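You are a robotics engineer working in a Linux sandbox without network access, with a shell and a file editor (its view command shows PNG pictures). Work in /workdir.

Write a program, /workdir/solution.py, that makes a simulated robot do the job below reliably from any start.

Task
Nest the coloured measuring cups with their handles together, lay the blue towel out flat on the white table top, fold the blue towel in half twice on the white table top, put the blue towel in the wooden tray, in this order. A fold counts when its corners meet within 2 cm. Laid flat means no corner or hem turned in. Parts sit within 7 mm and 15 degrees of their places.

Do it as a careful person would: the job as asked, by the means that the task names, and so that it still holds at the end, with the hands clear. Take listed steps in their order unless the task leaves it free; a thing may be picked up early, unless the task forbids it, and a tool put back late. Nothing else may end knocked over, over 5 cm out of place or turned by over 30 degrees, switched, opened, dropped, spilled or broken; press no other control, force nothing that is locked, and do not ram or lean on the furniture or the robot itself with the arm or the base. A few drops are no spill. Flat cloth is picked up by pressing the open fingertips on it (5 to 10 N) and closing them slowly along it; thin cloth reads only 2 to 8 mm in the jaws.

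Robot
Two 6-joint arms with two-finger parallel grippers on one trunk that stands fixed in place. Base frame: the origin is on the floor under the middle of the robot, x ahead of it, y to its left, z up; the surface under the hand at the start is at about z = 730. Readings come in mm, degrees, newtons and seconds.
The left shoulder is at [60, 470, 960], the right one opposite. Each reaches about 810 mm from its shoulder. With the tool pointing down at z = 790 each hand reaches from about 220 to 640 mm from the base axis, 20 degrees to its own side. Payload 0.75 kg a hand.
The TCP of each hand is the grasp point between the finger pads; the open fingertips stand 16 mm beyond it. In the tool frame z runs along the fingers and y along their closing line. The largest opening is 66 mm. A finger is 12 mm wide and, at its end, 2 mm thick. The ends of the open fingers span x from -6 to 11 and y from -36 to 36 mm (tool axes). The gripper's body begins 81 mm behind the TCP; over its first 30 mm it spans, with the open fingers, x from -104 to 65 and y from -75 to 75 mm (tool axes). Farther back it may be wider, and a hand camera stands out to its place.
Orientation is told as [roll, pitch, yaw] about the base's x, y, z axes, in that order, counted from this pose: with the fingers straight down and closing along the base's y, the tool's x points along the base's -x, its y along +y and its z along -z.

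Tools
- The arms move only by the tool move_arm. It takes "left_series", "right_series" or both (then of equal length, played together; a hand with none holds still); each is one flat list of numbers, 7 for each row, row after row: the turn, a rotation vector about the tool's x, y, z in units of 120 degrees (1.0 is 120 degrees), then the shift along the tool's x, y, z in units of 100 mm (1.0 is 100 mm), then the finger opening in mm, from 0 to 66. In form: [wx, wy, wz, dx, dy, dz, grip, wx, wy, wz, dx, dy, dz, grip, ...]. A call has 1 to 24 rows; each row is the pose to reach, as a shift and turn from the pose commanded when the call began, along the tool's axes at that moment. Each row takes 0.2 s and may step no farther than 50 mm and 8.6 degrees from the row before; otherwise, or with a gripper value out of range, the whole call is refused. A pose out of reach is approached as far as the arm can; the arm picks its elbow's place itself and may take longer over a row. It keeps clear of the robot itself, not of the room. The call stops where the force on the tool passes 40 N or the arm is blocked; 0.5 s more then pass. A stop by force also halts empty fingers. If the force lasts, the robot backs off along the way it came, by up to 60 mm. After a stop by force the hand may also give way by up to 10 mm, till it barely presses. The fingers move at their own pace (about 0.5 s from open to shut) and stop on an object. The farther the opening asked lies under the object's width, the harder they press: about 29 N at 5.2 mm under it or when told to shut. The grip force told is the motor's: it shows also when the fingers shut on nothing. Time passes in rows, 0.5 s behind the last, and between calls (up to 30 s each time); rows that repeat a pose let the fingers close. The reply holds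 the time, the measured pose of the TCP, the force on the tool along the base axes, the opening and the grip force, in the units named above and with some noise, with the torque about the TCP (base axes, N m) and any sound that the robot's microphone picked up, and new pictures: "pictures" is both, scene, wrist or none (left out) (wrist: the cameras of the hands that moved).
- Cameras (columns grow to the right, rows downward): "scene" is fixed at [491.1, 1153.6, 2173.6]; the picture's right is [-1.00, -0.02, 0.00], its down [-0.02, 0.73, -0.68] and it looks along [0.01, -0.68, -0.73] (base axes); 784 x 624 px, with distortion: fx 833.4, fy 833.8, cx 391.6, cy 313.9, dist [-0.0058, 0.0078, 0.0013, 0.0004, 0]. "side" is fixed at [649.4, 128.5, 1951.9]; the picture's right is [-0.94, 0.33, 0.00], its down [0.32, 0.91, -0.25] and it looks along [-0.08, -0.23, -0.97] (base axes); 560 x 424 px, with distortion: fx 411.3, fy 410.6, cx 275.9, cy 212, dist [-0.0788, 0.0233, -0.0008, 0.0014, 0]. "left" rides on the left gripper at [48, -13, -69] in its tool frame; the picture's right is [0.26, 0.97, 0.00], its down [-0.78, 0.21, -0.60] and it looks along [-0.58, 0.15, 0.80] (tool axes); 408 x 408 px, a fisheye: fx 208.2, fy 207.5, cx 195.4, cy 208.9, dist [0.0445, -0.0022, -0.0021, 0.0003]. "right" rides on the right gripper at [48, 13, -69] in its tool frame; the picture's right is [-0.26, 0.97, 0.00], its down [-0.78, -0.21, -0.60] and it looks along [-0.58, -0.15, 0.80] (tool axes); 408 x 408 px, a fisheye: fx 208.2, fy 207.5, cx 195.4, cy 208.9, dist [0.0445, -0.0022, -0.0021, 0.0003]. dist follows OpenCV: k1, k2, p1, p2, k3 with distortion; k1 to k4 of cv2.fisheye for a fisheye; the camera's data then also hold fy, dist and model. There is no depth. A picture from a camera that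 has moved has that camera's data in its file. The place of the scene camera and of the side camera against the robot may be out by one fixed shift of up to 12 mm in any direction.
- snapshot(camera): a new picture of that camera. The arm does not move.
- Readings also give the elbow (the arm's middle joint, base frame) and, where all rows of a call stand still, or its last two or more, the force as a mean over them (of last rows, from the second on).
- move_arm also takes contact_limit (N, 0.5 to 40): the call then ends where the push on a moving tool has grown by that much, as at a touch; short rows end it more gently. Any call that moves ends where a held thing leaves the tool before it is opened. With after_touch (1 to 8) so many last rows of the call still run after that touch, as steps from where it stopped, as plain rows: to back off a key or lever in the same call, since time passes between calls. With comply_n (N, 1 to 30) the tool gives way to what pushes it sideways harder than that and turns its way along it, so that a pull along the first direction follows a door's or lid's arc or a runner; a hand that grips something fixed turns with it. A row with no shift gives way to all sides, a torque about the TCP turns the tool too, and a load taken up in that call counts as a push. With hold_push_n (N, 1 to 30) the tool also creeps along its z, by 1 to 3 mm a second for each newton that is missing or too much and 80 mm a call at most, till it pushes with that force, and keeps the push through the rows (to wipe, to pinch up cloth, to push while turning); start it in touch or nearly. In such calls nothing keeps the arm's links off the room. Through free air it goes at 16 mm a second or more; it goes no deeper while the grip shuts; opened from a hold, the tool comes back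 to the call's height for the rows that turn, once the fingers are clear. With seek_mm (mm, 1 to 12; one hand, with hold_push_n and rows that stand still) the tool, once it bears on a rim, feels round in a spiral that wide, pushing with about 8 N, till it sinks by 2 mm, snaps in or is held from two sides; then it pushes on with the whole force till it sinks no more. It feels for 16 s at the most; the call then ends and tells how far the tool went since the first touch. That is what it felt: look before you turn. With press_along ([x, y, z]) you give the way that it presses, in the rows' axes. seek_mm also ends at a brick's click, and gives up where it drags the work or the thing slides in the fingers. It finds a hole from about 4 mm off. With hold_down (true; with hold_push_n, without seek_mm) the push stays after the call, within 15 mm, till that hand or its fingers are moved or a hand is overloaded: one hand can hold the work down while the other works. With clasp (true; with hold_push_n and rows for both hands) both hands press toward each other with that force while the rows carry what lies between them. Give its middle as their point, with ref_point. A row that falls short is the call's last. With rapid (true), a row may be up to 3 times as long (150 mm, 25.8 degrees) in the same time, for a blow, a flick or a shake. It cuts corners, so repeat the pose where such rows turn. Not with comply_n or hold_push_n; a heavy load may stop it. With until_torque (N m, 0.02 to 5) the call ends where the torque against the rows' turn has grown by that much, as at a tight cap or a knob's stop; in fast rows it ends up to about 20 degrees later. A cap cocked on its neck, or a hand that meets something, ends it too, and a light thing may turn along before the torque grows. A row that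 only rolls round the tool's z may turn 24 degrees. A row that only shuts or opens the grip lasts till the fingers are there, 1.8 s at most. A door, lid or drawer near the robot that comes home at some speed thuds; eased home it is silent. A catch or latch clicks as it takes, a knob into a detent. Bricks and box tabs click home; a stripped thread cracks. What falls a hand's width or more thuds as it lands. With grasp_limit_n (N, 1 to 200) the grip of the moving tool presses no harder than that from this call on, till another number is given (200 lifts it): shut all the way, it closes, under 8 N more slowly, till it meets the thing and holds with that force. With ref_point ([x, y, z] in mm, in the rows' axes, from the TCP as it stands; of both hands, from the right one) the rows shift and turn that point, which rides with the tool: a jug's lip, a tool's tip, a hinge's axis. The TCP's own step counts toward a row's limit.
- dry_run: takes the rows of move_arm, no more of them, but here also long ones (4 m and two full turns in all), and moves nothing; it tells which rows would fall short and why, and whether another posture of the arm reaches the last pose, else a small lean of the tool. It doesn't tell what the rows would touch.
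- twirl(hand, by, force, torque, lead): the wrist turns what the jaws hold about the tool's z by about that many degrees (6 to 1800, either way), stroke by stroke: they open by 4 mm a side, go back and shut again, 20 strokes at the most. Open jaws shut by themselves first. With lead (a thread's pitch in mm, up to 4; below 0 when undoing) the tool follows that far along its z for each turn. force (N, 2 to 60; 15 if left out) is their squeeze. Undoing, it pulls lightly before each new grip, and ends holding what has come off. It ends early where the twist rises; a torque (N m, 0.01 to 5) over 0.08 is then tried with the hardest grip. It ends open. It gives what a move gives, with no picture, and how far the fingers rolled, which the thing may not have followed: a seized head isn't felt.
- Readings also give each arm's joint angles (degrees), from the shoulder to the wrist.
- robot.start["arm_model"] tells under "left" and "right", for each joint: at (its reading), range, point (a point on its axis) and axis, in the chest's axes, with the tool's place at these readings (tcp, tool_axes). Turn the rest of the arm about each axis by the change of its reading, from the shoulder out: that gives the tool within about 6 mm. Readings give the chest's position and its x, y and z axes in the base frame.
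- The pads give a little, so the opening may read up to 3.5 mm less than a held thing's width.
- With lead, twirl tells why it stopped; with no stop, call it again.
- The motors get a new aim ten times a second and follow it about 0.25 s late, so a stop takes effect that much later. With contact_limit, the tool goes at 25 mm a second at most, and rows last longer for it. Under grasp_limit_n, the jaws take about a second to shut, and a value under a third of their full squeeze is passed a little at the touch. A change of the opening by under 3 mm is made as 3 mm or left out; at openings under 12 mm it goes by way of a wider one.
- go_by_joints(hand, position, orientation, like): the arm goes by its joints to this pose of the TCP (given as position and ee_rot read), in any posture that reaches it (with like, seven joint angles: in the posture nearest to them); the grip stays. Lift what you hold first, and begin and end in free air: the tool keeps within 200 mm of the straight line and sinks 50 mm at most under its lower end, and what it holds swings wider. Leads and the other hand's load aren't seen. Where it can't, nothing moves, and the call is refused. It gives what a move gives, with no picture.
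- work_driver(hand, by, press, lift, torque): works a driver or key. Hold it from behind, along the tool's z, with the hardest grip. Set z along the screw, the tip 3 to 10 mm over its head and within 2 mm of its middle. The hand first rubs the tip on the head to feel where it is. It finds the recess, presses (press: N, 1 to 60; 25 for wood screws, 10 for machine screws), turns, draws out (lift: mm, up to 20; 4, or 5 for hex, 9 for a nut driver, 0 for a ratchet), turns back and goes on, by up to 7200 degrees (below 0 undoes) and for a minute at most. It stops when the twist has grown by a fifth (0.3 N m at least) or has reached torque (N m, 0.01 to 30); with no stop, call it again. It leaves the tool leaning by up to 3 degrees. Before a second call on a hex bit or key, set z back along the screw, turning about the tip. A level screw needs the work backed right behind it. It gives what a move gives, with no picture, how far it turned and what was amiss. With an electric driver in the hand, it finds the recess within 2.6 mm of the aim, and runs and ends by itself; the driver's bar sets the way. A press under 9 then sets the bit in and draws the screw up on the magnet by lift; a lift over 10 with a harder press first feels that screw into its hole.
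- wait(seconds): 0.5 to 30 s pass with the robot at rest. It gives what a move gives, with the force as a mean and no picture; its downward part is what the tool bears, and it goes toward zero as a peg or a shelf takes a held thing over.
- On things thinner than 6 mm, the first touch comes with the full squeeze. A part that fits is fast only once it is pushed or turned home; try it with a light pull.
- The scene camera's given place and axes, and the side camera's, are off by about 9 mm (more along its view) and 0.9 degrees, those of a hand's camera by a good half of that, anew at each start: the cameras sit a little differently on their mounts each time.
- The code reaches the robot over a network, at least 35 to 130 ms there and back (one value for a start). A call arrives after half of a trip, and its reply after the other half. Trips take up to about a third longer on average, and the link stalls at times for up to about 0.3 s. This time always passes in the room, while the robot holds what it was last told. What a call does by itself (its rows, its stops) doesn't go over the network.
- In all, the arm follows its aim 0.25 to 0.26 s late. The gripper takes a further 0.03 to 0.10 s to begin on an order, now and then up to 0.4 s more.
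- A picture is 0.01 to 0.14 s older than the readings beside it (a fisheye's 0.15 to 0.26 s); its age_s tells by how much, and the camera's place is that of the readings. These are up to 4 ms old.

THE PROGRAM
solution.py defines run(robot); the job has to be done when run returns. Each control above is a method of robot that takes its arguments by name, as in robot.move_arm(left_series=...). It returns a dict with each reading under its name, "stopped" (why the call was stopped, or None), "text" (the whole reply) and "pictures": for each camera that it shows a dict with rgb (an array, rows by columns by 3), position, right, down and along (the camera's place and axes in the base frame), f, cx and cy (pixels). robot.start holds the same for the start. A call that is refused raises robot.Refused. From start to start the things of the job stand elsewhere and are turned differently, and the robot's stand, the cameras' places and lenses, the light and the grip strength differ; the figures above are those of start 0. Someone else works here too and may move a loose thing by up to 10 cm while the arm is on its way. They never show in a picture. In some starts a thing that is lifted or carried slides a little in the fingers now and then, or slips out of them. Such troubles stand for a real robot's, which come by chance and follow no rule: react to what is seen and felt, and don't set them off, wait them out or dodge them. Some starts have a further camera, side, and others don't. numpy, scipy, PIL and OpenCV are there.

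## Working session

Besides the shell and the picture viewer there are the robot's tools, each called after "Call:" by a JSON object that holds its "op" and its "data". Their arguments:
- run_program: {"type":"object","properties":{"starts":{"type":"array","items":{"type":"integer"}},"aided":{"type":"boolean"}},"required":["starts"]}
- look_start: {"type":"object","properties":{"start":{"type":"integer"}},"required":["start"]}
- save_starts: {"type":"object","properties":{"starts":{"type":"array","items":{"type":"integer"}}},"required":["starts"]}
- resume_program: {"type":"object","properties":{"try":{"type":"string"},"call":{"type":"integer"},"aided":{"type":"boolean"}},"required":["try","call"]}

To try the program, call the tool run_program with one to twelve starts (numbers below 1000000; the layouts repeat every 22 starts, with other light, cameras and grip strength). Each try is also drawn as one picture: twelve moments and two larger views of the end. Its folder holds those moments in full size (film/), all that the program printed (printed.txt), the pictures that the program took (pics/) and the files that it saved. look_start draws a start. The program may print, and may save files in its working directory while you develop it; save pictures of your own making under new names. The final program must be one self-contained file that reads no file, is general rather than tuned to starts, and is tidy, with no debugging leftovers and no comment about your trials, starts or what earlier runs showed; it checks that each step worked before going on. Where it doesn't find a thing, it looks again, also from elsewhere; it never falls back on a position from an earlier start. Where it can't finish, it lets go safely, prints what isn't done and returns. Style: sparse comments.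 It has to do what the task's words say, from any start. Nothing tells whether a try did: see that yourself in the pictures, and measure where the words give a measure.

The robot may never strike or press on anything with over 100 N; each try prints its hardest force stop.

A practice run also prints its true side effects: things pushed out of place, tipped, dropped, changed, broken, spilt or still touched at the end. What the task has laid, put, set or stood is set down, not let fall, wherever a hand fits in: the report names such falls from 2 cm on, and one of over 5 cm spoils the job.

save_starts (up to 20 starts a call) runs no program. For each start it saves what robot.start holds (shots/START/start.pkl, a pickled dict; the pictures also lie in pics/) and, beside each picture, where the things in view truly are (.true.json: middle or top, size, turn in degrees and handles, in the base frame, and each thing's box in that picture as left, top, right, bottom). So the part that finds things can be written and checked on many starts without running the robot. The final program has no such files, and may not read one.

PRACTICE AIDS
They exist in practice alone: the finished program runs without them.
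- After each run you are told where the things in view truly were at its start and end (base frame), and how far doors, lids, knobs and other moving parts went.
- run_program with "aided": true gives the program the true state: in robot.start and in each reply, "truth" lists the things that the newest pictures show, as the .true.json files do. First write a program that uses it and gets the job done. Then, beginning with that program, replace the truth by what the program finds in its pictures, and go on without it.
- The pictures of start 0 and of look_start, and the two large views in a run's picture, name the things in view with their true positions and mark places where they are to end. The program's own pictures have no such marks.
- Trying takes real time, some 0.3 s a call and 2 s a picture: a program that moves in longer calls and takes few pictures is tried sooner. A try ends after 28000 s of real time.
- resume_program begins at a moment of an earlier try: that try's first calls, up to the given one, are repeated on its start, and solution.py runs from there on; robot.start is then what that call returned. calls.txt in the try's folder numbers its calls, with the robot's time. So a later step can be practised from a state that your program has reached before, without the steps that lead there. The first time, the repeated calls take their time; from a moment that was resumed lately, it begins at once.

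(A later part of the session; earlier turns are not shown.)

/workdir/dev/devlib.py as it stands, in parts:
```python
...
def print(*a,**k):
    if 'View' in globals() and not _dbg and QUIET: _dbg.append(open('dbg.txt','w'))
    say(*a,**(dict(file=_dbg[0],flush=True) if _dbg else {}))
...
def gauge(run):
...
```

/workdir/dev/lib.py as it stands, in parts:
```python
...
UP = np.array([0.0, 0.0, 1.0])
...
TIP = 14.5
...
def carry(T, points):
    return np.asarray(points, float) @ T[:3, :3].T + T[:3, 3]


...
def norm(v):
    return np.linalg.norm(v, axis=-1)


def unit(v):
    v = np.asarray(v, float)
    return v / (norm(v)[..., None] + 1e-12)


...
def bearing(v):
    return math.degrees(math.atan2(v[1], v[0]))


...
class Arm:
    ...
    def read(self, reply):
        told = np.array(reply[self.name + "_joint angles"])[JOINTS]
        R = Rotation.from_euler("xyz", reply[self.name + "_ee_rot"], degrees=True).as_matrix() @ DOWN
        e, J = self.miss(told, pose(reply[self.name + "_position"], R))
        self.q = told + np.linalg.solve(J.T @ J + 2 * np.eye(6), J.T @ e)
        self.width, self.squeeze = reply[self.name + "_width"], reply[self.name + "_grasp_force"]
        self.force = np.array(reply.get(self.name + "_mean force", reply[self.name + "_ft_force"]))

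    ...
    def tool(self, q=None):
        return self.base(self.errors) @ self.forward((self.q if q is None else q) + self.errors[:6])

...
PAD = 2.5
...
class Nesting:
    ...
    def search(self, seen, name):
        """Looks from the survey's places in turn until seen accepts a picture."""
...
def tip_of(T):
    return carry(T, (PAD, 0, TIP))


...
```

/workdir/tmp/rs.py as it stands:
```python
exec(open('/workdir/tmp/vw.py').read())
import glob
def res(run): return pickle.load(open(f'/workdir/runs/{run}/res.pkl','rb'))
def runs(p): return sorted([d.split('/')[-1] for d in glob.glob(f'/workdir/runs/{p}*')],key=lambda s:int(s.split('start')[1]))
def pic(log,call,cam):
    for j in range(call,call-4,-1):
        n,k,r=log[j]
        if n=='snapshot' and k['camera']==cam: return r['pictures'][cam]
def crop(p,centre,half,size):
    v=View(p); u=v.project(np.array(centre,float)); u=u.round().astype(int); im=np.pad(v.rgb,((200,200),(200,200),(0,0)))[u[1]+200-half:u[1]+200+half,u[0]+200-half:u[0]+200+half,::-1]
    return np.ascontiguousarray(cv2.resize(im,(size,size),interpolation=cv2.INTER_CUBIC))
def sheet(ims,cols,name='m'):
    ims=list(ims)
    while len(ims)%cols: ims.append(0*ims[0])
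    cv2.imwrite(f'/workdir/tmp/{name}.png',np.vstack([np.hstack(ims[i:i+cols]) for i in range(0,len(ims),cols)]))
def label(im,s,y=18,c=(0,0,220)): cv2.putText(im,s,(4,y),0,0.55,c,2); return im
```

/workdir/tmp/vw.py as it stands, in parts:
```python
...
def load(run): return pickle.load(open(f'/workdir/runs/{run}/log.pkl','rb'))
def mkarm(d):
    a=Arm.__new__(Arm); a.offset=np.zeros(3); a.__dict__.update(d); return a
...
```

```bash
cd /workdir && grep -v -e 'span' -e '   hem' -e '   box' runs/049_start9/dbg.txt | sed -n '/## N/,$p' | cut -c1-230 | head -70
```

```text
## N372/0 278 372 open 0.18 top 827.0 sides (144, 89, 239, 142) diag (110, 255) [[537, -209, 731], [470, -337, 731], [537, -307, 781], [473, -82, 731]]
   tray 0.62 None
   tray 0.71 (array([ 378., -490.]), -6)
##  292 386 open 0.18 top 827.0 sides (144, 89, 239, 142) diag (110, 255) [[537, -209, 731], [470, -337, 731], [537, -307, 781], [473, -82, 731]]
   shut [('right', array([ 481., -113.,  730.]), 12.0, np.float64(3.3), array([ 0.8, -0.4,  1. ]))]
   trailed [443.7 -61.2 730. ] 67 2 -118
   shut [('left', array([ 422., -102.,  733.]), 6.1, np.float64(7.0), array([-0.6,  0.8, -3.8]))]
##  337 467 open 0.55 top 761.0 sides (303, 174, 312, 292) diag (132, 438) [[309, -104, 731], [512, 121, 731], [411, -21, 731], [508, -317, 751]]
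   shut [('left', array([531.,  74., 733.]), 4.8, np.float64(7.5), array([ 0.1,  0.8, -1.8])), ('right', array([ 353., -114.,  730.]), 2.7, np.float64(2.4), array([-0.1,  0.5, -0.7]))]
   lay (True, None, 3) [400. -84. 730.] 0 245 [-58, 40]
## A0 363 504 open 0.73 top 787.0 sides (347, 200, 431, 154) diag (431, 418) [[487, -234, 733], [519, 111, 755], [328, 167, 731], [336, -264, 731]]
   shut [('left', array([365., 152., 730.]), 2.3, np.float64(3.0), array([ 0.8,  1. , -1. ])), ('right', array([ 362., -246.,  730.]), 4.4, np.float64(2.5), array([-0.7, -0.5, -1. ]))]
   lay (False, (50, 6), 3) [430. -75. 730.] -4 398 [-94, 89]
## F1:15 391 550 open 0.97 top 752.0 sides (420, 285, 431, 286) diag (523, 501) [[544, -296, 731], [557, 123, 752], [274, 152, 731], [259, -279, 731]]
   shut [('left', array([301., 125., 730.]), 1.9, np.float64(3.2), array([ 0.4,  0.9, -1.2])), ('right', array([ 294., -254.,  730.]), 2.1, np.float64(2.7), array([-1.3, -0.8, -1.5]))]
   lay (False, None, 3) [430. -75. 730.] -4 349 [-49, 38]
## F0:20 429 598 open 0.98 top 752.0 sides (419, 280, 425, 292) diag (523, 495) [[536, -324, 731], [553, 94, 752], [276, 130, 737], [246, -294, 731]]
STOP stopped in row 6 (right hand): the held thing left the tool;
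STOP stopped in row 2 (right hand): the held thing left the tool;
   shut [('left', array([310., 110., 730.]), 3.4, np.float64(3.4), array([-0.6,  0.7, -1.1])), ('right', array([ 294., -284.,  730.]), 4.0, np.float64(2.6), array([-2.3, -0.8, -2.2]))]
   lay (False, (40, 17), 3) [430. -75. 730.] -4 401 [-94, 79]
## F2:54 475 661 open 0.88 top 751.0 sides (423, 215, 418, 286) diag (494, 482) [[497, -321, 731], [556, 97, 751], [349, 150, 731], [220, -248, 731]]
   shut [('left', array([547.,  93., 733.]), 1.9, np.float64(5.8), array([-2.7,  1.1, -1. ])), ('right', array([ 477., -299.,  730.]), 9.0, np.float64(2.3), array([-1. ,  0.8, -0.9]))]
   lay (True, (32, 5), 3) [400. -84. 730.] 0 400 [-89, 88]
## A3 498 696 open 0.96 top 749.0 sides (399, 276, 435, 269) diag (512, 484) [[531, -297, 732], [553, 101, 742], [282, 150, 731], [262, -285, 731]]
   shut [('left', array([302., 130., 730.]), 0.0, np.float64(3.0), array([-1.1,  0.9, -0.5])), ('right', array([ 286., -267.,  730.]), 0.0, np.float64(2.8), array([-0.8, -0.9, -1.3]))]
## !the towel 505 709 open 0.98 top 743.0 sides (402, 271, 427, 295) diag (520, 482) [[540, -294, 731], [544, 108, 743], [277, 155, 731], [246, -271, 731]]
##  515 718 open 0.99 top 744.0 sides (405, 275, 431, 295) diag (521, 489) [[530, -293, 731], [538, 112, 744], [267, 157, 731], [236, -273, 731]]
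STOP stopped in row 8 (left hand): the held thing left the tool; 
   shut [('left', array([283., 138., 730.]), 0.0, np.float64(3.1), array([-0.5,  1.7, -0.8])), ('right', array([ 266., -261.,  730.]), 2.1, np.float64(2.6), array([-1.9, -1. , -1.5]))]
## !the towel 525 734 open 0.96 top 748.0 sides (411, 284, 424, 265) diag (521, 476) [[491, -310, 731], [536, 98, 744], [259, 157, 730], [230, -266, 731]]
##  535 743 open 0.97 top 748.0 sides (406, 282, 434, 266) diag (522, 480) [[495, -301, 731], [526, 104, 744], [250, 160, 731], [230, -274, 731]]
STOP stopped in row 8 (left hand): the held thing left the tool; 
   shut [('left', array([269., 144., 730.]), 0.0, np.float64(2.9), array([ 0.3,  0.9, -1.9])), ('right', array([ 261., -258.,  731.]), 10.7, np.float64(3.3), array([-0.5, -0.8, -1.2]))]
## !the towel 545 760 open 0.96 top 749.0 sides (408, 282, 427, 267) diag (522, 476) [[495, -299, 731], [523, 108, 744], [246, 160, 730], [230, -267, 731]]
##  555 770 open 0.95 top 749.0 sides (408, 279, 434, 267) diag (522, 480) [[496, -292, 731], [512, 115, 744], [237, 161, 731], [230, -273, 731]]
   shut [('left', array([273., 119., 730.]), 2.7, np.float64(3.0), array([-0.6,  1.3, -0.7])), ('right', array([ 274., -239.,  730.]), 0.6, np.float64(2.3), array([-1. , -0.9, -1.7]))]
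## !the towel 562 783 open 0.96 top 744.0 sides (403, 274, 422, 281) diag (518, 475) [[496, -290, 731], [507, 113, 742], [237, 159, 731], [216, -262, 731]]
##  572 791 open 0.97 top 744.0 sides (403, 274, 428, 282) diag (520, 479) [[496, -290, 731], [507, 113, 742], [237, 161, 731], [215, -266, 731]]
   shut [('left', array([262., 130., 730.]), 3.6, np.float64(3.0), array([-0.2,  0.3, -1.9])), ('right', array([ 248., -242.,  731.]), 1.1, np.float64(3.2), array([-1.9, -1.9, -1.4]))]
## !l slipped 579 803 open 0.88 top 813.0 sides (409, 239, 414, 290) diag (502, 470) [[493, -289, 731], [491, 120, 745], [262, 150, 805], [205, -253, 731]]
##  593 821 open 0.86 top 766.0 sides (407, 199, 403, 291) diag (473, 469) [[493, -289, 731], [492, 118, 744], [295, 141, 731], [204, -252, 731]]
   shut [('left', array([335.,  94., 730.]), 2.5, np.float64(3.1), array([ 0.5,  0.7, -2.1])), ('right', array([ 241., -226.,  732.]), 2.1, np.float64(3.9), array([-0.9, -1.9, -2.4]))]
   lay (False, None, 3) [430. -75. 730.] -4 347 [-39, 48]
## F0:84 619 860 open 0.9 top 752.0 sides (364, 244, 429, 247) diag (493, 436) [[516, -260, 731], [493, 103, 731], [255, 158, 731], [269, -271, 731]]
   shut [('left', array([467., 137., 730.]), 1.9, np.float64(2.9), array([-1.3, -0.1,  1.5])), ('right', array([ 499., -246.,  730.]), 0.0, np.float64(2.9), array([ 0.7, -0. ,  0.1]))]
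## !the towel 638 889 open 0.91 top 748.0 sides (361, 241, 428, 255) diag (493, 434) [[520, -259, 731], [502, 102, 731], [270, 166, 731], [265, -262, 731]]
##  648 899 open 0.93 top 748.0 sides (372, 246, 427, 252) diag (493, 446) [[522, -259, 731], [508, 113, 731], [267, 163, 731], [270, -264, 731]]
   shut [('left', array([303., 131., 730.]), 3.1, np.float64(3.1), array([-0.4,  0.9, -1.7])), ('right', array([ 297., -233.,  730.]), 1.5, np.float64(2.7), array([-1.1, -1. ,  0. ]))]
   lay (False, None, 3) [430. -75. 730.] -4 338 [-47, 42]
## F0:46 674 937 open 0.97 top 745.0 sides (391, 271, 419, 290) diag (519, 464) [[544, -300, 731], [544, 91, 731], [279, 146, 732], [255, -272, 731]]
   shut [('left', array([314., 128., 730.]), 4.2, np.float64(3.1), array([-1.7,  0.8, -0.6])), ('right', array([ 294., -258.,  730.]), 3.1, np.float64(2.8), array([-1.7, -1. , -2. ]))]
   lay (True, (40, 17), 10) [400. -84. 730.] 0 402 [-84, 87]
## A2 710 988 open 0.87 top 756.0 sides (403, 208, 432, 219) diag (486, 451) [[277, -303, 739], [293, 100, 741], [499, 129, 743], [496, -303, 738]]
   shut [('left', array([334.,  92., 730.]), 2.1, np.float64(3.2), array([-0.9,  1.6, -1.2])), ('right', array([ 310., -276.,  730.]), 2.5, np.float64(2.6), array([-0.4, -0.3, -1.2]))]
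   lay (True, None, 10) [400. -84. 730.] 0 340 [-51, 50]
## A0 736 1023 open 0.74 top 768.0 sides (394, 146, 433, 187) diag (473, 414) [[498, -287, 738], [506, 107, 747], [375, 170, 731], [313, -259, 731]]
   shut [('right', array([402., 137., 733.]), 3.4, np.float64(4.2), array([0.6, 0.1, 2.9]))]
   trailed [330.7  45.3 730. ] 76 4 -77
   shut [('left', array([338.,  12., 730.]), 3.4, np.float64(3.2), array([-0.5,  1.6,  1.1]))]
##  780 1109 open 0.61 top 751.0 sides (401, 262, 397, 271) diag (517, 170) [[534, 183, 734], [329, -161, 746], [525, -334, 731], [326, 9, 743]]
   shut [('left', array([521., 116., 731.]), 3.8, np.float64(4.0), array([-0.7,  1. ,  0.9])), ('right', array([ 362., -162.,  730.]), 1.5, np.float64(2.4), array([-0.3, -1.4,  0.5]))]
   lay (True, None, 10) [400. -84. 730.] 0 317 [-79, 26]
## A0 806 1147 open 0.68 top 761.0 sides (388, 151, 420, 133) diag (480, 368) [[523, 140, 738], [506, -247, 748], [371, -315, 744], [395, 104, 744]]
   shut [('left', array([422.,  72., 730.]), 2.7, np.float64(3.1), array([ 0.2, -0.2,  0.1])), ('right', array([ 406., -299.,  730.]), 4.2, np.float64(2.4), array([-1. , -0.2, -1.6]))]
   lay (False, (40, 17), 3) [430. -75. 730.] -4 379 [-115, 98]
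## F2:22 834 1194 open 0.98 top 748.0 sides (411, 285, 435, 281) diag (526, 492) [[563, 149, 736], [531, -261, 731], [246, -271, 732], [282, 163, 733]]
   shut [('left', array([310., 139., 730.]), 2.3, np.float64(3.0), array([ 0.5,  1.1, -1.1])), ('right', array([ 282., -260.,  730.]), 2.3, np.float64(2.9), array([-0.1, -0.2, -1.9]))]
   lay (False, (40, 17), 3) [430. -75. 730.] -4 400 [-96, 88]
## F2:26 862 1236 open 0.97 top 748.0 sides (414, 268, 430, 295) diag (516, 498) [[570, 139, 736], [527, -273, 731], [259, -273, 731], [276, 157, 732]]
```

```bash
cd /workdir && cat > tmp/pa.py <<'E'
exec(open('/workdir/tmp/rs.py').read())
from collections import defaultdict
rows=[]
for run in runs(sys.argv[1]):
    log=load(run); j0=int(re.search(r'## N\S+ (\d+)',open(f'runs/{run}/dbg.txt').read())[1])
    for j,(n,k,r) in enumerate(log):
        if j<j0 or n!='move_arm': continue
        for i,h in enumerate(('left','right')):
            s=k.get(h+'_series')
            if not s or not(s[6]>20 and s[13]==s[6] and s[-1]==0 and len(s)>50 and log[j-1][0]=='move_arm'): 
                if not(s and s[6]>20 and s[13]==s[6] and s[-1]==0 and len(s)>50): continue
            e=j
            while 'left the tool' in (log[e][2].get('stopped') or '') or log[e][0]=='go_by_joints': e+=1
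            w=log[e][2][h+'_width']; nxt=log[e+1]
            w2=nxt[2][h+'_width'] if nxt[0]=='move_arm' and nxt[1].get(h+'_series',[1]*7)[-1]==0 else None
            A=mkarm(log[j-1][2]['arms'][i]); A.read(log[j-1][2]); T=A.tool(); p=tip_of(T)
            lean=math.degrees(math.acos(-T[2,2]))
            rows.append(dict(run=run,j=j,h=h,op=s[6],w=w,w2=w2,p=p,lean=lean,yaw=bearing(T[:3,1])-90,two=('left_series' in k and 'right_series' in k),stops=e-j,T=T))
pickle.dump(rows,open('tmp/pa.pkl','wb'))
g=defaultdict(list)
for r in rows: g[(r['op'],r['two'],r['h'])].append(r)
for k in sorted(g):
    v=g[k]; print(k,len(v),'miss',sum(r['w']<=0.8 for r in v),'lost',sum(r['w']>0.8 and r['w2'] is not None and r['w2']<=0.8 for r in v),'jam',sum(r['w']>8 for r in v))
E
python3 tmp/pa.py 049
```

```text
Traceback (most recent call last):
  File "/workdir/tmp/pa.py", line 10, in <module>
    if not s or not(s[6]>20 and s[13]==s[6] and s[-1]==0 and len(s)>50 and log[j-1][0]=='move_arm'):
                                ~^^^^
IndexError: list index out of range
```

```bash
cd /workdir && python3 - <<'E'
s=open('tmp/pa.py').read()
a=s.index("            if not s or not(s[6]>20"); b=s.index("            e=j")
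s=s[:a]+"            if not(s and len(s)>50 and s[6]>20 and s[13]==s[6] and s[-1]==0): continue\n"+s[b:]
open('tmp/pa.py','w').write(s)
E
python3 tmp/pa.py 049
```

```text
Traceback (most recent call last):
  File "/workdir/tmp/pa.py", line 15, in <module>
    A=mkarm(log[j-1][2]['arms'][i]); A.read(log[j-1][2]); T=A.tool(); p=tip_of(T)
                                     ~~~~~~^^^^^^^^^^^^^
  File "<string>", line 245, in read
KeyError: 'left_joint angles'
```

```bash
cd /workdir && python3 - <<'E'
s=open('tmp/pa.py').read()
s=s.replace("A=mkarm(log[j-1][2]['arms'][i]); A.read(log[j-1][2]);","b=next(x for x in range(j-1,0,-1) if log[x][0]!='snapshot'); A=mkarm(log[b][2]['arms'][i]); A.read(log[b][2]);")
open('tmp/pa.py','w').write(s)
E
python3 tmp/pa.py 049
```

```text
Traceback (most recent call last):
  File "/workdir/tmp/pa.py", line 12, in <module>
    while 'left the tool' in (log[e][2].get('stopped') or '') or log[e][0]=='go_by_joints': e+=1
                              ~~~^^^
IndexError: list index out of range
```

```bash
cd /workdir && python3 - <<'E'
s=open('tmp/pa.py').read()
s=s.replace("        if j<j0 or n!='move_arm': continue","        if j<j0 or n!='move_arm' or j>len(log)-8: continue")
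open('tmp/pa.py','w').write(s)
E
python3 tmp/pa.py 049
```

```text
(32.0, True, 'left') 40 miss 16 lost 7 jam 6
(32.0, True, 'right') 40 miss 7 lost 5 jam 8
(40.0, True, 'left') 35 miss 3 lost 1 jam 2
(40.0, True, 'right') 35 miss 9 lost 2 jam 3
(44.0, True, 'left') 6 miss 0 lost 0 jam 0
(44.0, True, 'right') 6 miss 0 lost 0 jam 0
(50.0, False, 'left') 57 miss 4 lost 0 jam 1
(50.0, False, 'right') 91 miss 4 lost 2 jam 9
(50.0, True, 'left') 101 miss 9 lost 2 jam 3
(50.0, True, 'right') 101 miss 5 lost 5 jam 4
(66.0, False, 'right') 1 miss 0 lost 0 jam 0
(66.0, True, 'left') 4 miss 0 lost 0 jam 0
(66.0, True, 'right') 4 miss 1 lost 0 jam 0
```

```bash
cd /workdir && cat > tmp/pb.py <<'E'
exec(open('/workdir/tmp/rs.py').read())
rows=pickle.load(open('tmp/pa.pkl','rb')); op=float(sys.argv[1]); cache={}
for r in rows:
    if r['op']!=op or not r['two']: continue
    if r['run'] not in cache: cache[r['run']]=res(r['run']),gauge(r['run'])
    R,G=cache[r['run']]
    sc=[x for x in R if x['label']=='scan' and x['call']<r['j']][-1]; c=carry(G,sc['o']['own_corners'])
    k=norm(c-r['p']).argmin(); o=k^1
    u=unit((c[o]-c[k])*[1,1,0]); n=np.cross(UP,u); n*=np.sign(n@(r['p']-c[k]))
    f=sorted([carry(r['T'],(PAD,y,TIP)) for y in(-op/2,op/2)],key=lambda p:p@n)
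    print(r['run'][9:].ljust(2),r['j'],r['h'][0],'w',r['w'],r['w2'],'st',r['stops'],'hem',round(norm(c[o]-c[k])),'cz',round(c[k][2]-730),'along',round((r['p']-c[k])@u),'out/in',[round((p-c[k])@n) for p in f],'z',[round(p[2]-730,1) for p in f],'lean',round(r['lean']),r['p'][:2].round())
E
python3 tmp/pb.py 32 | sed 's/np.float64//g'
```

```text
8  791 l w 0.0 None st 6 hem 411 cz 1 along -3 out/in [-7, 25] z [(3.4), (3.5)] lean 0 [390. 145.]
8  791 r w 9.1 None st 6 hem 411 cz 1 along 23 out/in [8, 40] z [(3.2), (3.4)] lean 0 [ 369. -245.]
8  814 l w 0.0 None st 0 hem 415 cz 1 along -7 out/in [-9, 23] z [(3.0), (3.2)] lean 0 [372. 153.]
8  814 r w 1.5 None st 0 hem 415 cz 1 along 20 out/in [4, 36] z [(3.5), (3.7)] lean 0 [ 356. -248.]
8  831 l w 0.0 None st 3 hem 411 cz 1 along -4 out/in [-7, 25] z [(3.3), (3.4)] lean 0 [378. 148.]
8  831 r w 1.5 None st 3 hem 411 cz 6 along 18 out/in [3, 35] z [(3.3), (3.5)] lean 0 [ 339. -247.]
8  851 l w 0.0 None st 0 hem 414 cz 1 along -6 out/in [-12, 20] z [(3.6), (3.8)] lean 0 [356. 152.]
8  851 r w 1.4 None st 0 hem 414 cz 1 along 19 out/in [6, 38] z [(3.5), (3.8)] lean 1 [ 329. -250.]
8  868 l w 0.0 None st 3 hem 417 cz 1 along -8 out/in [-11, 21] z [(3.0), (3.2)] lean 0 [335. 157.]
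8  868 r w 2.4 None st 3 hem 417 cz 1 along 18 out/in [6, 38] z [(3.0), (3.2)] lean 0 [ 318. -251.]
8  888 l w 2.7 1.7 st 3 hem 418 cz 1 along -7 out/in [-9, 23] z [(3.4), (3.5)] lean 0 [314. 158.]
8  888 r w 8.8 8.4 st 3 hem 418 cz 4 along 21 out/in [4, 36] z [(3.3), (3.4)] lean 0 [ 303. -245.]
9  481 l w 1.9 1.9 st 0 hem 423 cz 21 along 5 out/in [-2, 30] z [(6.0), (5.9)] lean 28 [545.  93.]
9  481 r w 9.0 8.6 st 0 hem 423 cz 1 along 21 out/in [12, 44] z [(2.8), (2.7)] lean 0 [ 477. -298.]
9  504 l w 0.0 None st 0 hem 435 cz 1 along 16 out/in [1, 33] z [(3.6), (3.8)] lean 0 [302. 131.]
9  504 r w 0.0 None st 0 hem 435 cz 1 along 21 out/in [4, 36] z [(2.9), (3.0)] lean 0 [ 287. -267.]
9  521 l w 0.0 None st 3 hem 431 cz 1 along 15 out/in [-1, 31] z [(3.5), (3.7)] lean 1 [284. 139.]
9  521 r w 2.1 None st 3 hem 431 cz 1 along 16 out/in [9, 41] z [(2.6), (2.8)] lean 0 [ 267. -261.]
9  541 l w 0.0 None st 3 hem 434 cz 1 along 13 out/in [2, 34] z [(3.1), (3.2)] lean 0 [270. 144.]
9  541 r w 10.7 None st 3 hem 434 cz 1 along 20 out/in [12, 44] z [(3.9), (4.1)] lean 10 [ 263. -257.]
9  868 l w 5.2 0.0 st 0 hem 430 cz 2 along 16 out/in [0, 32] z [(3.1), (3.1)] lean 0 [294. 138.]
9  868 r w 2.1 2.1 st 0 hem 430 cz 1 along 15 out/in [-3, 29] z [(2.8), (2.8)] lean 0 [ 277. -261.]
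9  1067 l w 6.1 1.7 st 0 hem 294 cz 1 along -36 out/in [13, 45] z [(4.4), (4.5)] lean 0 [404.  73.]
9  1067 r w 5.0 1.7 st 0 hem 294 cz 1 along 19 out/in [5, 37] z [(2.7), (2.8)] lean 0 [ 367. -237.]
12 751 l w 0.0 None st 3 hem 430 cz 1 along 8 out/in [5, 37] z [(3.4), (3.0)] lean 1 [308. 142.]
12 751 r w 1.8 None st 3 hem 430 cz 2 along 17 out/in [4, 36] z [(3.7), (3.9)] lean 0 [ 282. -263.]
12 771 l w 11.2 2.4 st 0 hem 431 cz 1 along 13 out/in [15, 47] z [(2.8), (2.9)] lean 0 [317. 135.]
12 771 r w 1.8 1.8 st 0 hem 431 cz 1 along 22 out/in [4, 36] z [(4.4), (4.6)] lean 0 [ 274. -259.]
12 799 l w 0.0 None st 0 hem 433 cz 5 along 17 out/in [3, 35] z [(5.4), (5.4)] lean 20 [536. 127.]
12 799 r w 1.8 None st 0 hem 433 cz 1 along 21 out/in [4, 36] z [(4.0), (3.9)] lean 0 [ 527. -268.]
12 869 l w 0.0 None st 0 hem 432 cz 1 along 15 out/in [1, 33] z [(4.4), (4.3)] lean 10 [526. 135.]
12 869 r w 0.0 None st 0 hem 432 cz 1 along 16 out/in [3, 35] z [(4.0), (3.9)] lean 0 [ 527. -267.]
13 494 l w 12.1 1.8 st 3 hem 283 cz 2 along 19 out/in [3, 35] z [(3.3), (3.2)] lean 0 [355.  52.]
13 494 r w 2.3 2.2 st 3 hem 283 cz 9 along -53 out/in [-13, 18] z [(3.9), (3.7)] lean 0 [ 359. -266.]
13 673 l w 11.8 1.8 st 3 hem 426 cz 1 along 18 out/in [7, 38] z [(2.9), (3.0)] lean 0 [336.  63.]
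13 673 r w 6.6 0.0 st 3 hem 426 cz 1 along 18 out/in [-8, 24] z [(3.2), (3.2)] lean 0 [ 331. -328.]
13 733 l w 0.0 None st 3 hem 414 cz 3 along 10 out/in [9, 41] z [(2.9), (3.0)] lean 0 [316.  64.]
13 733 r w 0.0 None st 3 hem 414 cz 1 along 13 out/in [-16, 16] z [(3.2), (3.1)] lean 0 [ 316. -327.]
13 1082 l w 11.6 2.3 st 0 hem 422 cz 1 along 19 out/in [5, 37] z [(2.8), (2.8)] lean 0 [340.   6.]
13 1082 r w 2.0 2.0 st 0 hem 422 cz 4 along 18 out/in [5, 37] z [(3.0), (3.2)] lean 0 [ 410. -372.]
15 905 l w 2.0 None st 0 hem 429 cz 4 along 16 out/in [5, 37] z [(3.7), (3.0)] lean 1 [311. 121.]
15 905 r w 0.0 None st 0 hem 429 cz 1 along 14 out/in [12, 44] z [(2.9), (3.2)] lean 1 [ 291. -278.]
15 922 l w 5.9 0.0 st 3 hem 432 cz 1 along 24 out/in [5, 37] z [(3.5), (2.9)] lean 1 [315. 118.]
15 922 r w 5.9 0.0 st 3 hem 432 cz 1 along 13 out/in [10, 42] z [(2.0), (2.3)] lean 1 [ 270. -276.]
15 944 l w 2.0 2.0 st 3 hem 428 cz 4 along 18 out/in [11, 43] z [(3.2), (3.2)] lean 0 [307. 122.]
15 944 r w 1.3 1.0 st 3 hem 428 cz 1 along 7 out/in [5, 37] z [(2.6), (2.9)] lean 1 [ 269. -278.]
18 741 l w 0.0 None st 0 hem 435 cz 1 along 19 out/in [-1, 31] z [(6.5), (6.3)] lean 35 [575. 111.]
18 741 r w 5.1 None st 0 hem 435 cz 1 along 19 out/in [4, 36] z [(4.3), (4.1)] lean 0 [ 549. -285.]
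18 758 l w 0.0 None st 0 hem 425 cz 1 along 14 out/in [2, 34] z [(6.6), (6.5)] lean 35 [573. 109.]
18 758 r w 0.0 None st 0 hem 425 cz 1 along 17 out/in [8, 40] z [(4.2), (4.0)] lean 0 [ 549. -284.]
18 775 l w 0.0 None st 0 hem 427 cz 1 along 14 out/in [10, 42] z [(2.5), (2.6)] lean 0 [326. 112.]
18 775 r w 10.5 None st 0 hem 427 cz 1 along 20 out/in [-10, 22] z [(5.3), (4.9)] lean 1 [ 344. -282.]
18 792 l w 0.0 None st 0 hem 425 cz 1 along 18 out/in [8, 39] z [(2.7), (2.8)] lean 0 [313. 109.]
18 792 r w 4.1 None st 0 hem 425 cz 1 along 21 out/in [3, 34] z [(5.0), (4.8)] lean 0 [ 326. -279.]
18 809 l w 5.9 1.9 st 0 hem 429 cz 1 along 14 out/in [5, 37] z [(5.6), (5.5)] lean 28 [547. 115.]
18 809 r w 2.7 2.7 st 0 hem 429 cz 1 along 18 out/in [10, 42] z [(4.4), (4.3)] lean 0 [ 537. -282.]
18 833 l w 4.3 0.0 st 0 hem 434 cz 1 along 14 out/in [8, 40] z [(2.1), (2.3)] lean 0 [307. 102.]
18 833 r w 9.7 2.4 st 0 hem 434 cz 7 along 20 out/in [10, 42] z [(4.3), (4.7)] lean 1 [ 320. -299.]
18 873 l w 3.8 0.0 st 0 hem 418 cz 1 along 15 out/in [10, 42] z [(2.0), (2.1)] lean 0 [305.  96.]
18 873 r w 9.5 2.2 st 0 hem 418 cz 12 along 14 out/in [10, 42] z [(4.3), (4.6)] lean 1 [ 306. -293.]
18 896 l w 1.6 1.6 st 6 hem 416 cz 1 along 13 out/in [5, 37] z [(2.4), (2.4)] lean 0 [292.  90.]
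18 896 r w 5.7 0.0 st 6 hem 416 cz 13 along 15 out/in [18, 49] z [(4.2), (4.5)] lean 0 [ 310. -298.]
18 951 l w 1.6 None st 0 hem 406 cz 13 along 18 out/in [-5, 27] z [(2.4), (2.5)] lean 0 [334.  91.]
18 951 r w 0.0 None st 0 hem 406 cz 2 along 21 out/in [-4, 25] z [(4.3), (4.5)] lean 0 [ 404. -269.]
18 968 l w 5.1 1.6 st 0 hem 414 cz 12 along 15 out/in [4, 35] z [(2.6), (2.6)] lean 0 [348.  96.]
18 968 r w 1.6 1.6 st 0 hem 414 cz 1 along 26 out/in [-5, 25] z [(4.2), (4.4)] lean 0 [ 392. -275.]
19 782 l w 10.3 2.8 st 0 hem 434 cz 1 along 19 out/in [7, 39] z [(6.7), (6.6)] lean 28 [559. 112.]
19 782 r w 10.2 1.8 st 0 hem 434 cz 1 along 18 out/in [7, 39] z [(3.5), (3.4)] lean 0 [ 532. -284.]
19 805 l w 5.7 0.0 st 0 hem 437 cz 3 along 20 out/in [3, 35] z [(3.3), (3.5)] lean 0 [285. 100.]
19 805 r w 4.1 0.0 st 0 hem 437 cz 1 along 15 out/in [3, 35] z [(3.1), (3.3)] lean 1 [ 292. -302.]
19 824 l w 1.7 None st 0 hem 429 cz 3 along 16 out/in [-2, 30] z [(3.0), (3.1)] lean 0 [287. 100.]
19 824 r w 0.0 None st 0 hem 429 cz 1 along 14 out/in [9, 41] z [(3.6), (3.8)] lean 1 [ 292. -299.]
19 841 l w 12.3 2.0 st 0 hem 426 cz 4 along 20 out/in [14, 46] z [(3.3), (3.5)] lean 1 [300. 101.]
19 841 r w 4.9 2.1 st 0 hem 426 cz 1 along 12 out/in [1, 33] z [(3.0), (3.3)] lean 1 [ 263. -291.]
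20 670 l w 4.5 0.0 st 0 hem 423 cz 1 along 10 out/in [1, 33] z [(3.9), (3.7)] lean 0 [368.  98.]
20 670 r w 5.1 0.0 st 0 hem 423 cz 1 along 15 out/in [1, 33] z [(3.2), (3.5)] lean 1 [ 326. -297.]
20 689 l w 2.0 0.6 st 3 hem 421 cz 1 along 9 out/in [-5, 27] z [(3.8), (3.9)] lean 0 [374.  94.]
20 689 r w 2.0 2.0 st 3 hem 421 cz 1 along 14 out/in [2, 34] z [(3.0), (3.2)] lean 1 [ 320. -300.]
20 741 l w 2.1 2.1 st 3 hem 428 cz 1 along 22 out/in [3, 34] z [(3.2), (3.5)] lean 0 [426.  95.]
20 741 r w 1.7 1.8 st 3 hem 428 cz 1 along 21 out/in [8, 40] z [(3.1), (3.3)] lean 0 [ 383. -287.]
```

```bash
cd /workdir && ls -lt dev/e*.py | awk '{print $8,$9}' | tr '\n' ' '; echo; ls -ld runs/* | awk '{print $8,$9}' | sed 's/runs.//; s/_start/_/' | tr '\n' ';' | cut -c1-2500; echo; grep -n "inward" dev/e*.py dev/oldlib.py | cut -c1-220 | head -30; which gcc g++ cc; python3 -c "import mujoco" 2>&1 | tail -1
```

```text
06:15 dev/e1.py 02:58 dev/e17.py 02:54 dev/e19.py 02:50 dev/e18.py 02:41 dev/e16.py 02:24 dev/e15.py 02:19 dev/e14.py 02:06 dev/e13.py 01:58 dev/e12.py 01:47 dev/e11.py 01:40 dev/e10.py 01:30 dev/e9.py 01:23 dev/e8.py 01:18 dev/e7.py 01:08 dev/e6.py 01:02 dev/e5.py 00:03 dev/e4.py 23:49 dev/e3.py 23:42 dev/e2.py 23:17 dev/exp_base.py 
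23:06 003_0;23:11 004_0;23:11 004_1;23:09 004_2;23:11 004_7;23:19 005_0;23:31 006_0;23:31 006_17;23:31 006_3;23:31 006_5;23:36 007_0;23:36 007_17;23:35 007_3;23:36 007_5;23:47 008_0;23:44 008_1;23:52 009_1;23:52 009_6;00:01 010_0;00:01 010_1;00:08 011_0;00:11 012_0;00:15 013_0;00:17 014_0;00:23 015_0;00:26 016_0;00:28 017_0;00:29 018_0;00:31 019_0;00:37 020_0;00:41 021_0;00:46 022_0;00:52 023_0;00:59 024_0;01:06 025_0;01:12 026_0;01:16 027_0;01:22 028_0;01:29 029_0;01:38 030_0;01:45 031_0;01:54 032_0;02:05 033_0;02:10 034_0;02:22 035_0;02:29 036_0;02:36 037_0;02:38 038_0;02:45 039_0;02:48 040_0;02:53 041_0;02:58 042_0;03:02 043_0;04:28 044_0;04:32 044_1;03:37 044_10;03:34 044_13;03:34 044_16;03:56 044_17;04:15 044_2;04:36 044_3;04:16 044_4;03:34 044_5;04:05 044_6;03:32 044_7;04:44 045_16;05:46 046_0;05:45 046_1;05:31 046_10;05:42 046_13;05:50 046_16;05:25 046_17;05:36 046_2;05:42 046_3;05:37 046_4;05:47 046_5;05:36 046_6;05:51 046_7;06:09 047_10;06:10 048_6;07:47 049_11;07:41 049_12;07:42 049_13;06:49 049_14;07:53 049_15;07:38 049_18;07:35 049_19;06:46 049_2;07:39 049_20;07:47 049_21;07:41 049_8;07:40 049_9;
which: no gcc in (/usr/local/sbin:/usr/local/bin:/usr/sbin:/usr/bin:/sbin:/bin)
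which: no g++ in (/usr/local/sbin:/usr/local/bin:/usr/sbin:/usr/bin:/sbin:/bin)
which: no cc in (/usr/local/sbin:/usr/local/bin:/usr/sbin:/usr/bin:/sbin:/bin)
```

```bash
cd /workdir && cat tmp/fin.py; python3 tmp/fin.py 049 | cut -c1-150
```

```text
exec(open('/workdir/tmp/rs.py').read())
rows=[]
for run in runs(sys.argv[1]):
    R=res(run); h=None
    for r in R:
        if r['label']=='hanging': h=r
        if r['label']=='scan' and r['used'] and not r['used'][0] and h and h['o']:
            c=np.array(h['o']['own_corners']); o=np.argsort(-c[:,2]); top,bot=c[o[:2]],c[o[2:]]; top=top[np.argsort(-top[:,1])]; bot=bot[np.argsort(-bot[:,1])]; t=np.array(h['tips'])
            rows.append((str(r['used'][1]),run[9:],r['used'][2],flaw(r['o']),round(norm(t[0]-t[1])),(top-t).round().astype(int).tolist(),(bot-t).round().astype(int).tolist(),h['w']))
for r in sorted(rows,key=lambda r:r[0]): print(*r)
(32, 5) 9 10 [ 2 19 28  2] 372 [[10, -17, 8], [-16, 13, -22]] [[27, 5, -236], [26, -24, -252]] [1.7, 1.7]
(32, 5) 12 3 [42 23  2  2] 401 [[2, -9, -23], [0, -20, -8]] [[4, 16, -243], [0, -11, -263]] [2.4, 1.8]
(32, 5) 13 3 [79 24 89 10] 359 [[1, 5, -21], [-9, 50, 13]] [[21, 19, -251], [69, 54, -245]] [1.8, 2.2]
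(32, 5) 13 3 [8 2 1 1] 398 [[10, 10, -22], [3, -8, -6]] [[23, 18, -260], [41, -12, -253]] [2.3, 1.9]
(32, 5) 15 3 [1 1 9 1] 399 [[-17, 14, -13], [-11, 16, -18]] [[-1, 31, -220], [-8, 18, -278]] [2.3, 1.0]
(32, 5) 18 3 [3 7 1 1] 383 [[9, -2, -23], [-14, 3, -33]] [[-2, 27, -231], [4, -5, -277]] [1.6, 1.6]
(32, 5) 19 3 [2 3 2 5] 400 [[0, -2, -26], [7, -12, -8]] [[6, 18, -256], [10, -13, -259]] [1.8, 2.1]
(32, 5) 20 10 [22  1  1  2] 387 [[5, -5, -22], [-2, -25, -7]] [[38, 18, -245], [25, -21, -254]] [2.1, 1.8]
(40, 17) 8 10 [45 52  2  2] 365 [[-9, -24, -8], [3, 35, -36]] [[63, 32, -188], [21, -1, -240]] [2.1, 1.6]
(40, 17) 9 3 [28  3 54  3] 402 [[19, 5, -16], [-23, -6, -33]] [[13, -7, -227], [-15, -25, -219]] [2.1, 1.5]
(40, 17) 9 3 [11  6  1 22] 380 [[9, 17, -22], [4, -10, -22]] [[20, 36, -227], [-6, 14, -223]] [2.7, 2.3]
(40, 17) 9 3 [ 2  2  3 26] 403 [[2, 12, -24], [-12, -10, -20]] [[48, 24, -226], [-10, 24, -232]] [2.3, 2.1]
(40, 17) 11 10 [ 1 39 10  1] 406 [[20, 0, -13], [-3, -14, -33]] [[18, -17, -221], [17, -27, -212]] [2.6, 2.6]
(40, 17) 12 10 [48  1 26  1] 403 [[-2, 4, -23], [-29, -10, -22]] [[27, -4, -219], [-23, -15, -237]] [2.4, 2.4]
(40, 17) 12 10 [63 26  1  1] 392 [[0, -13, -35], [-32, -25, -24]] [[-29, 2, -225], [-19, -26, -196]] [2.8, 2.8]
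(40, 17) 13 10 [3 1 3 7] 386 [[-25, 11, -20], [-3, 51, 3]] [[16, 20, -237], [52, -17, -227]] [1.8, 1.9]
(40, 17) 15 10 [4 1 8 1] 391 [[-20, 22, -23], [-2, -17, -40]] [[25, 1, -211], [-18, -22, -226]] [2.0, 2.3]
(40, 17) 18 10 [ 5  0  2 10] 405 [[-1, -6, -38], [-9, -20, -15]] [[8, 20, -209], [34, -4, -206]] [1.9, 2.7]
(40, 17) 19 10 [ 1 67  6  1] 405 [[9, 8, -25], [11, -13, -21]] [[20, 23, -228], [9, -7, -239]] [2.4, 2.2]
(40, 17) 20 10 [ 9 20 32  1] 388 [[9, 10, -20], [-1, -15, -27]] [[-37, -7, -199], [11, -34, -234]] [2.3, 2.4]
(50, 6) 9 3 [ 2  6 15  1] 399 [[19, 5, -12], [-10, 1, -18]] [[1, 18, -207], [-11, 0, -249]] [2.3, 2.1]
(50, 6) 9 3 [ 5  4  1 30] 397 [[1, 12, -26], [-2, -10, -4]] [[47, 25, -228], [-9, 22, -221]] [2.3, 2.3]
(50, 6) 12 3 [24  3 64  3] 369 [[5, 23, -11], [-10, -14, -23]] [[-20, -8, -220], [69, -30, -203]] [2.4, 2.4]
(50, 6) 13 3 [69  4  1 11] 404 [[-2, 9, -23], [-4, -6, -22]] [[33, 24, -229], [10, 2, -243]] [2.5, 2.8]
(50, 6) 13 3 [ 1 34  4  1] 405 [[17, 9, -18], [-5, -4, -38]] [[31, 11, -227], [6, -12, -221]] [2.6, 2.8]
(50, 6) 15 10 [ 5 71  3  1] 404 [[8, 10, -15], [10, -8, -19]] [[10, 8, -218], [5, -12, -235]] [2.6, 2.3]
(50, 6) 18 3 [ 3 22  2 23] 409 [[21, -6, -17], [1, -17, -24]] [[7, 7, -231], [13, -15, -233]] [3.0, 2.4]
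(50, 6) 19 10 [51  0 28 54] 407 [[23, 1, -16], [7, -19, -6]] [[21, 13, -227], [24, -2, -236]] [2.5, 2.5]
(50, 6) 20 3 [71  1  1  4] 409 [[-1, -3, -21], [-5, -17, -24]] [[15, 7, -225], [14, -8, -239]] [2.3, 2.8]
None 8 3 [ 18   1 124   6] 292 [[-33, 20, -66], [-15, -18, 1]] [[-11, -29, -141], [44, -8, -209]] [3.5, 2.6]
None 9 3 [ 1  6 20  3] 354 [[-14, 26, -15], [-36, -17, -6]] [[15, 24, -239], [41, -39, -253]] [1.7, 2.1]
None 9 3 [ 0  0 84 45] 336 [[-44, 36, -48], [-10, -25, -19]] [[4, 16, -153], [17, -7, -219]] [2.5, 2.1]
None 9 3 [ 1 11 46  0] 342 [[-21, 20, -38], [-36, -20, -5]] [[1, 28, -191], [1, -16, -262]] [2.1, 1.1]
None 9 10 [ 2  2 97 49] 347 [[-27, 19, -19], [-11, -29, -12]] [[-31, 17, -206], [18, 3, -187]] [2.3, 2.9]
None 11 3 [54  1  1  1] 347 [[25, -2, -21], [-33, -25, -12]] [[77, 21, -166], [32, -18, -210]] [2.1, 2.9]
None 12 3 [ 2  1 56  6] 342 [[-12, 23, -19], [-29, -28, -7]] [[-30, 31, -208], [10, -37, -208]] [2.4, 2.8]
None 12 3 [53 16  1  1] 354 [[-9, -25, -33], [-24, -14, -10]] [[-36, 9, -201], [14, -31, -208]] [2.4, 2.8]
None 13 3 [34  0 41 52] 350 [[-16, 9, -56], [-11, -27, 10]] [[-14, 54, -173], [33, -4, -187]] [2.5, 2.4]
None 15 3 [ 1 83  4  2] 352 [[-29, 10, -25], [11, -8, -21]] [[3, 5, -199], [7, -55, -172]] [2.3, 2.3]
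None 18 3 [0 1 2 5] 349 [[-19, 19, -17], [-30, -24, -16]] [[36, 7, -257], [23, -38, -201]] [3.0, 2.4]
None 19 3 [ 2 19  3  1] 341 [[-1, 20, -37], [-22, -24, -9]] [[7, 34, -228], [1, -49, -214]] [2.7, 2.9]
None 20 10 [ 3  1  6 51] 360 [[-15, 15, -23], [-28, -29, -9]] [[33, 1, -234], [-50, -5, -211]] [2.3, 2.3]
None 20 3 [ 0  6 27  1] 348 [[7, 10, -49], [-19, -24, -17]] [[-7, 26, -182], [-37, 6, -209]] [2.5, 2.4]
```

```bash
cd /workdir && cat > tmp/f2.py <<'E'
exec(open('/workdir/tmp/rs.py').read())
ims=[]
for run in ['049_start13','049_start18','049_start19']:
    R=res(run); log=load(run); G=gauge(run); cur=None
    for i,r in enumerate(R):
        if r['label'] in('fold1','fold2'): cur=r
        if r['label']=='shut' and cur and cur['label']=='fold2':
            t=R[i-1]; nx=next((x for x in R[i:] if x['label']=='scan'),None)
            c0=np.array(cur['o']['own_corners'])
            print(run[9:],cur['call'],cur['opening'],cur['push'],cur['slow'],cur['insets'],'w',r['w'],'tips',np.array(r['tips']).round().tolist(),'top',cur['o']['top_z'],r['o'] and r['o']['top_z'], 'moved',nx and (np.array(nx['o']['own_corners'])-c0)[:,:2].round().astype(int).tolist())
            for cam in('left','right'):
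                p=pic(log,r['call'],cam); im=np.ascontiguousarray(p['rgb'][90:370,60:340,::-1]); im=cv2.resize(im,(300,300)); ims.append(label(im,f"{run[9:]} {cam[0]} {cur['opening']} {cur['push']} {cur['insets']} {r['w'][cam=='right']}"))
sheet(ims,6)
E
python3 tmp/f2.py
```

```text
13 1148 44 2.5 1 (24, 4) w [5.8, 2.3] tips [[370.0, -85.0, 737.0], [556.0, -106.0, 735.0]] top 741.0 750.0 moved None
18 1033 44 9 1 (12, -3) w [5.9, 1.9] tips [[361.0, -78.0, 736.0], [559.0, -106.0, 735.0]] top 746.0 751.0 moved [[4, 5], [12, 17], [1, -32], [-7, -3]]
18 1056 66 5 1 (24, -3) w [5.4, 0.0] tips [[369.0, -88.0, 736.0], [563.0, -108.0, 734.0]] top 753.0 755.0 moved [[-12, -7], [-16, -7], [-3, -5], [-4, 1]]
18 1083 66 9 1 (12, 32) w [3.5, 6.5] tips [[358.0, -85.0, 736.0], [520.0, -102.0, 735.0]] top 751.0 764.0 moved [[-7, -2], [-7, -4], [-4, 3], [1, -4]]
18 1108 44 9 2 (12, 32) w [4.3, 2.4] tips [[356.0, -82.0, 736.0], [515.0, -110.0, 735.0]] top 752.0 758.0 moved [[17, 14], [12, 12], [4, -20], [7, -21]]
18 1137 66 2.5 1 (24, 19) w [3.2, 5.7] tips [[366.0, -82.0, 736.0], [534.0, -112.0, 736.0]] top 764.0 764.0 moved [[-16, 1], [-14, -3], [-1, 2], [0, 3]]
19 907 66 5 2 (24, 19) w [3.9, 6.9] tips [[369.0, -82.0, 737.0], [546.0, -106.0, 735.0]] top 752.0 754.0 moved [[12, 6], [12, -2], [1, -11], [1, -12]]
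19 933 44 2.5 2 (12, 4) w [7.6, 2.1] tips [[357.0, -83.0, 737.0], [562.0, -113.0, 735.0]] top 748.0 750.0 moved [[16, 31], [-3, -2], [0, 3], [0, -14]]
19 962 44 5 1 (12, 32) w [6.9, 6.0] tips [[359.0, -80.0, 737.0], [537.0, -104.0, 735.0]] top 751.0 765.0 moved [[-5, -5], [1, 2], [0, 2], [0, 2]]
19 985 66 9 1 (12, 4) w [2.1, 4.8] tips [[362.0, -83.0, 737.0], [568.0, -110.0, 735.0]] top 751.0 758.0 moved [[16, 29], [-2, 4], [1, 4], [5, -6]]
19 1008 66 9 2 (12, 19) w [3.2, 2.8] tips [[365.0, -78.0, 737.0], [550.0, -102.0, 735.0]] top 754.0 759.0 moved [[-10, -15], [-9, -7], [4, -6], [4, -24]]
19 1040 44 9 2 (24, 19) w [7.4, 2.9] tips [[374.0, -82.0, 737.0], [550.0, -106.0, 735.0]] top 752.0 755.0 moved [[-65, 34], [-113, 182], [-37, -1], [-195, -187]]
19 1040 44 9 2 (24, 19) w [65.7, 2.1] tips [[295.0, 334.0, 985.0], [464.0, -158.0, 733.0]] top 752.0 793.0 moved [[-115, -269], [-222, -94], [-309, -343], [-337, -613]]Traceback (most recent call last):
  File "/workdir/tmp/f2.py", line 12, in <module>
    p=pic(log,r['call'],cam); im=np.ascontiguousarray(p['rgb'][90:370,60:340,::-1]); im=cv2.resize(im,(300,300)); ims.append(label(im,f"{run[9:]} {cam[0]} {cur['opening']} {cur['push']} {cur['insets']} {r['w'][cam=='right']}"))
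                                                      ~^^^^^^^
TypeError: 'NoneType' object is not subscriptable
```

View /workdir/tmp/m.png

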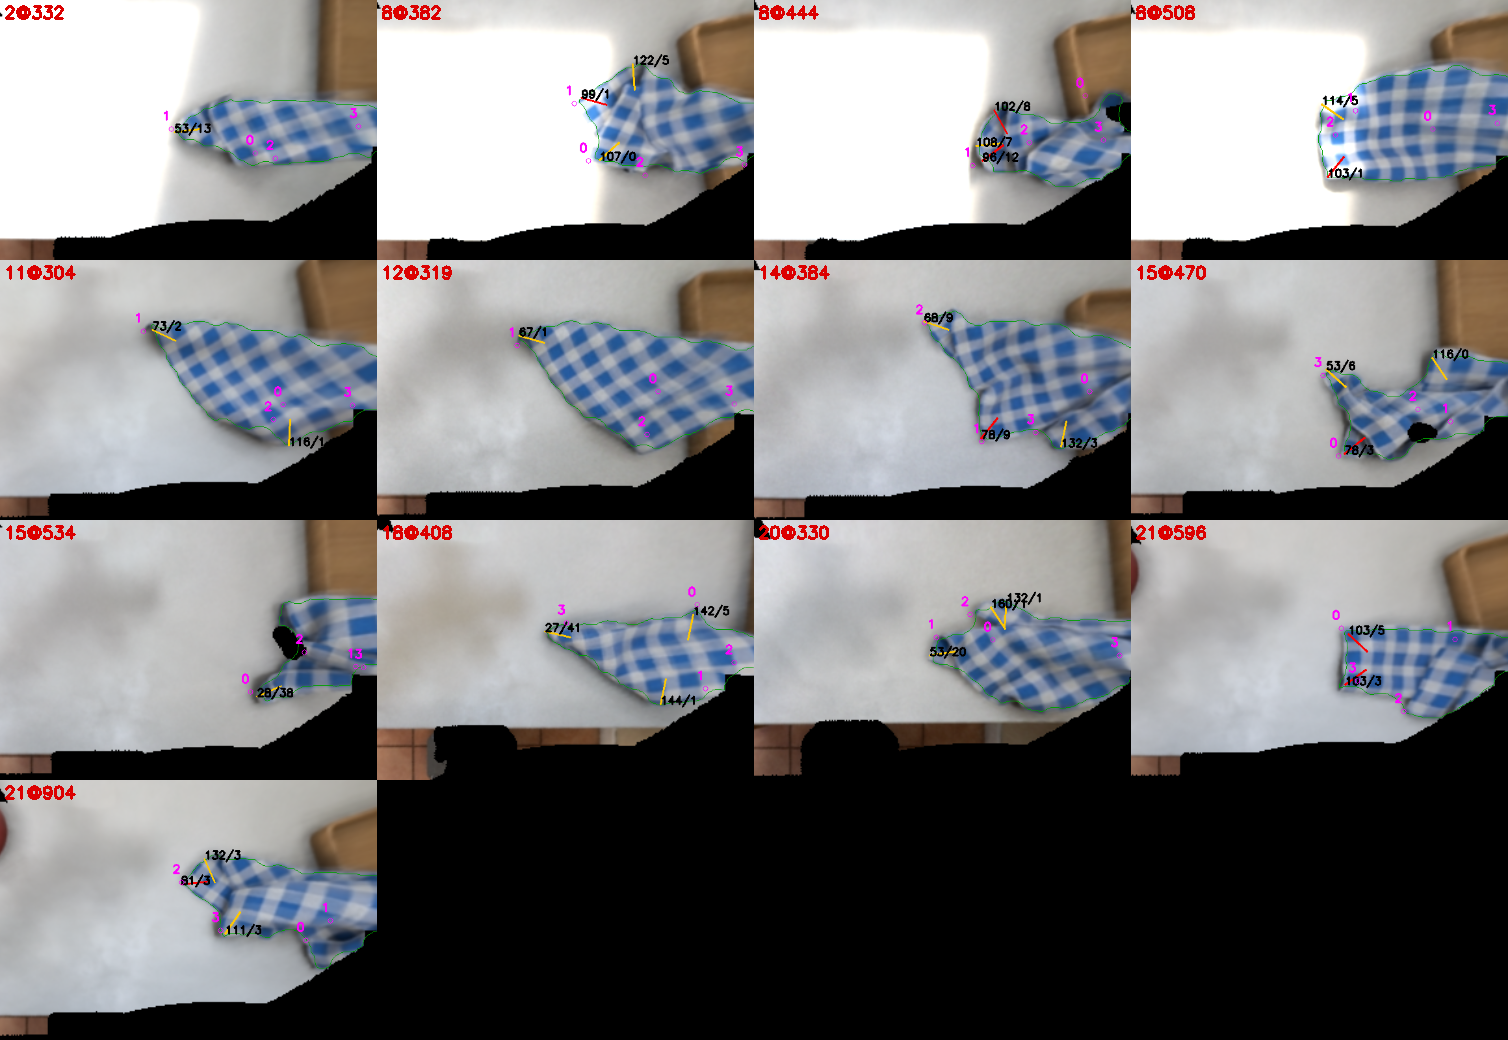

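```bash
cd /workdir && sed -i "s/if r\['label'\]=='shut' and cur and cur\['label'\]=='fold2':/if r['label']=='shut' and cur and cur['label']=='fold2' and r['w'][0]<60:/" tmp/f2.py && python3 tmp/f2.py >/dev/null
```

```text
(no output)
```

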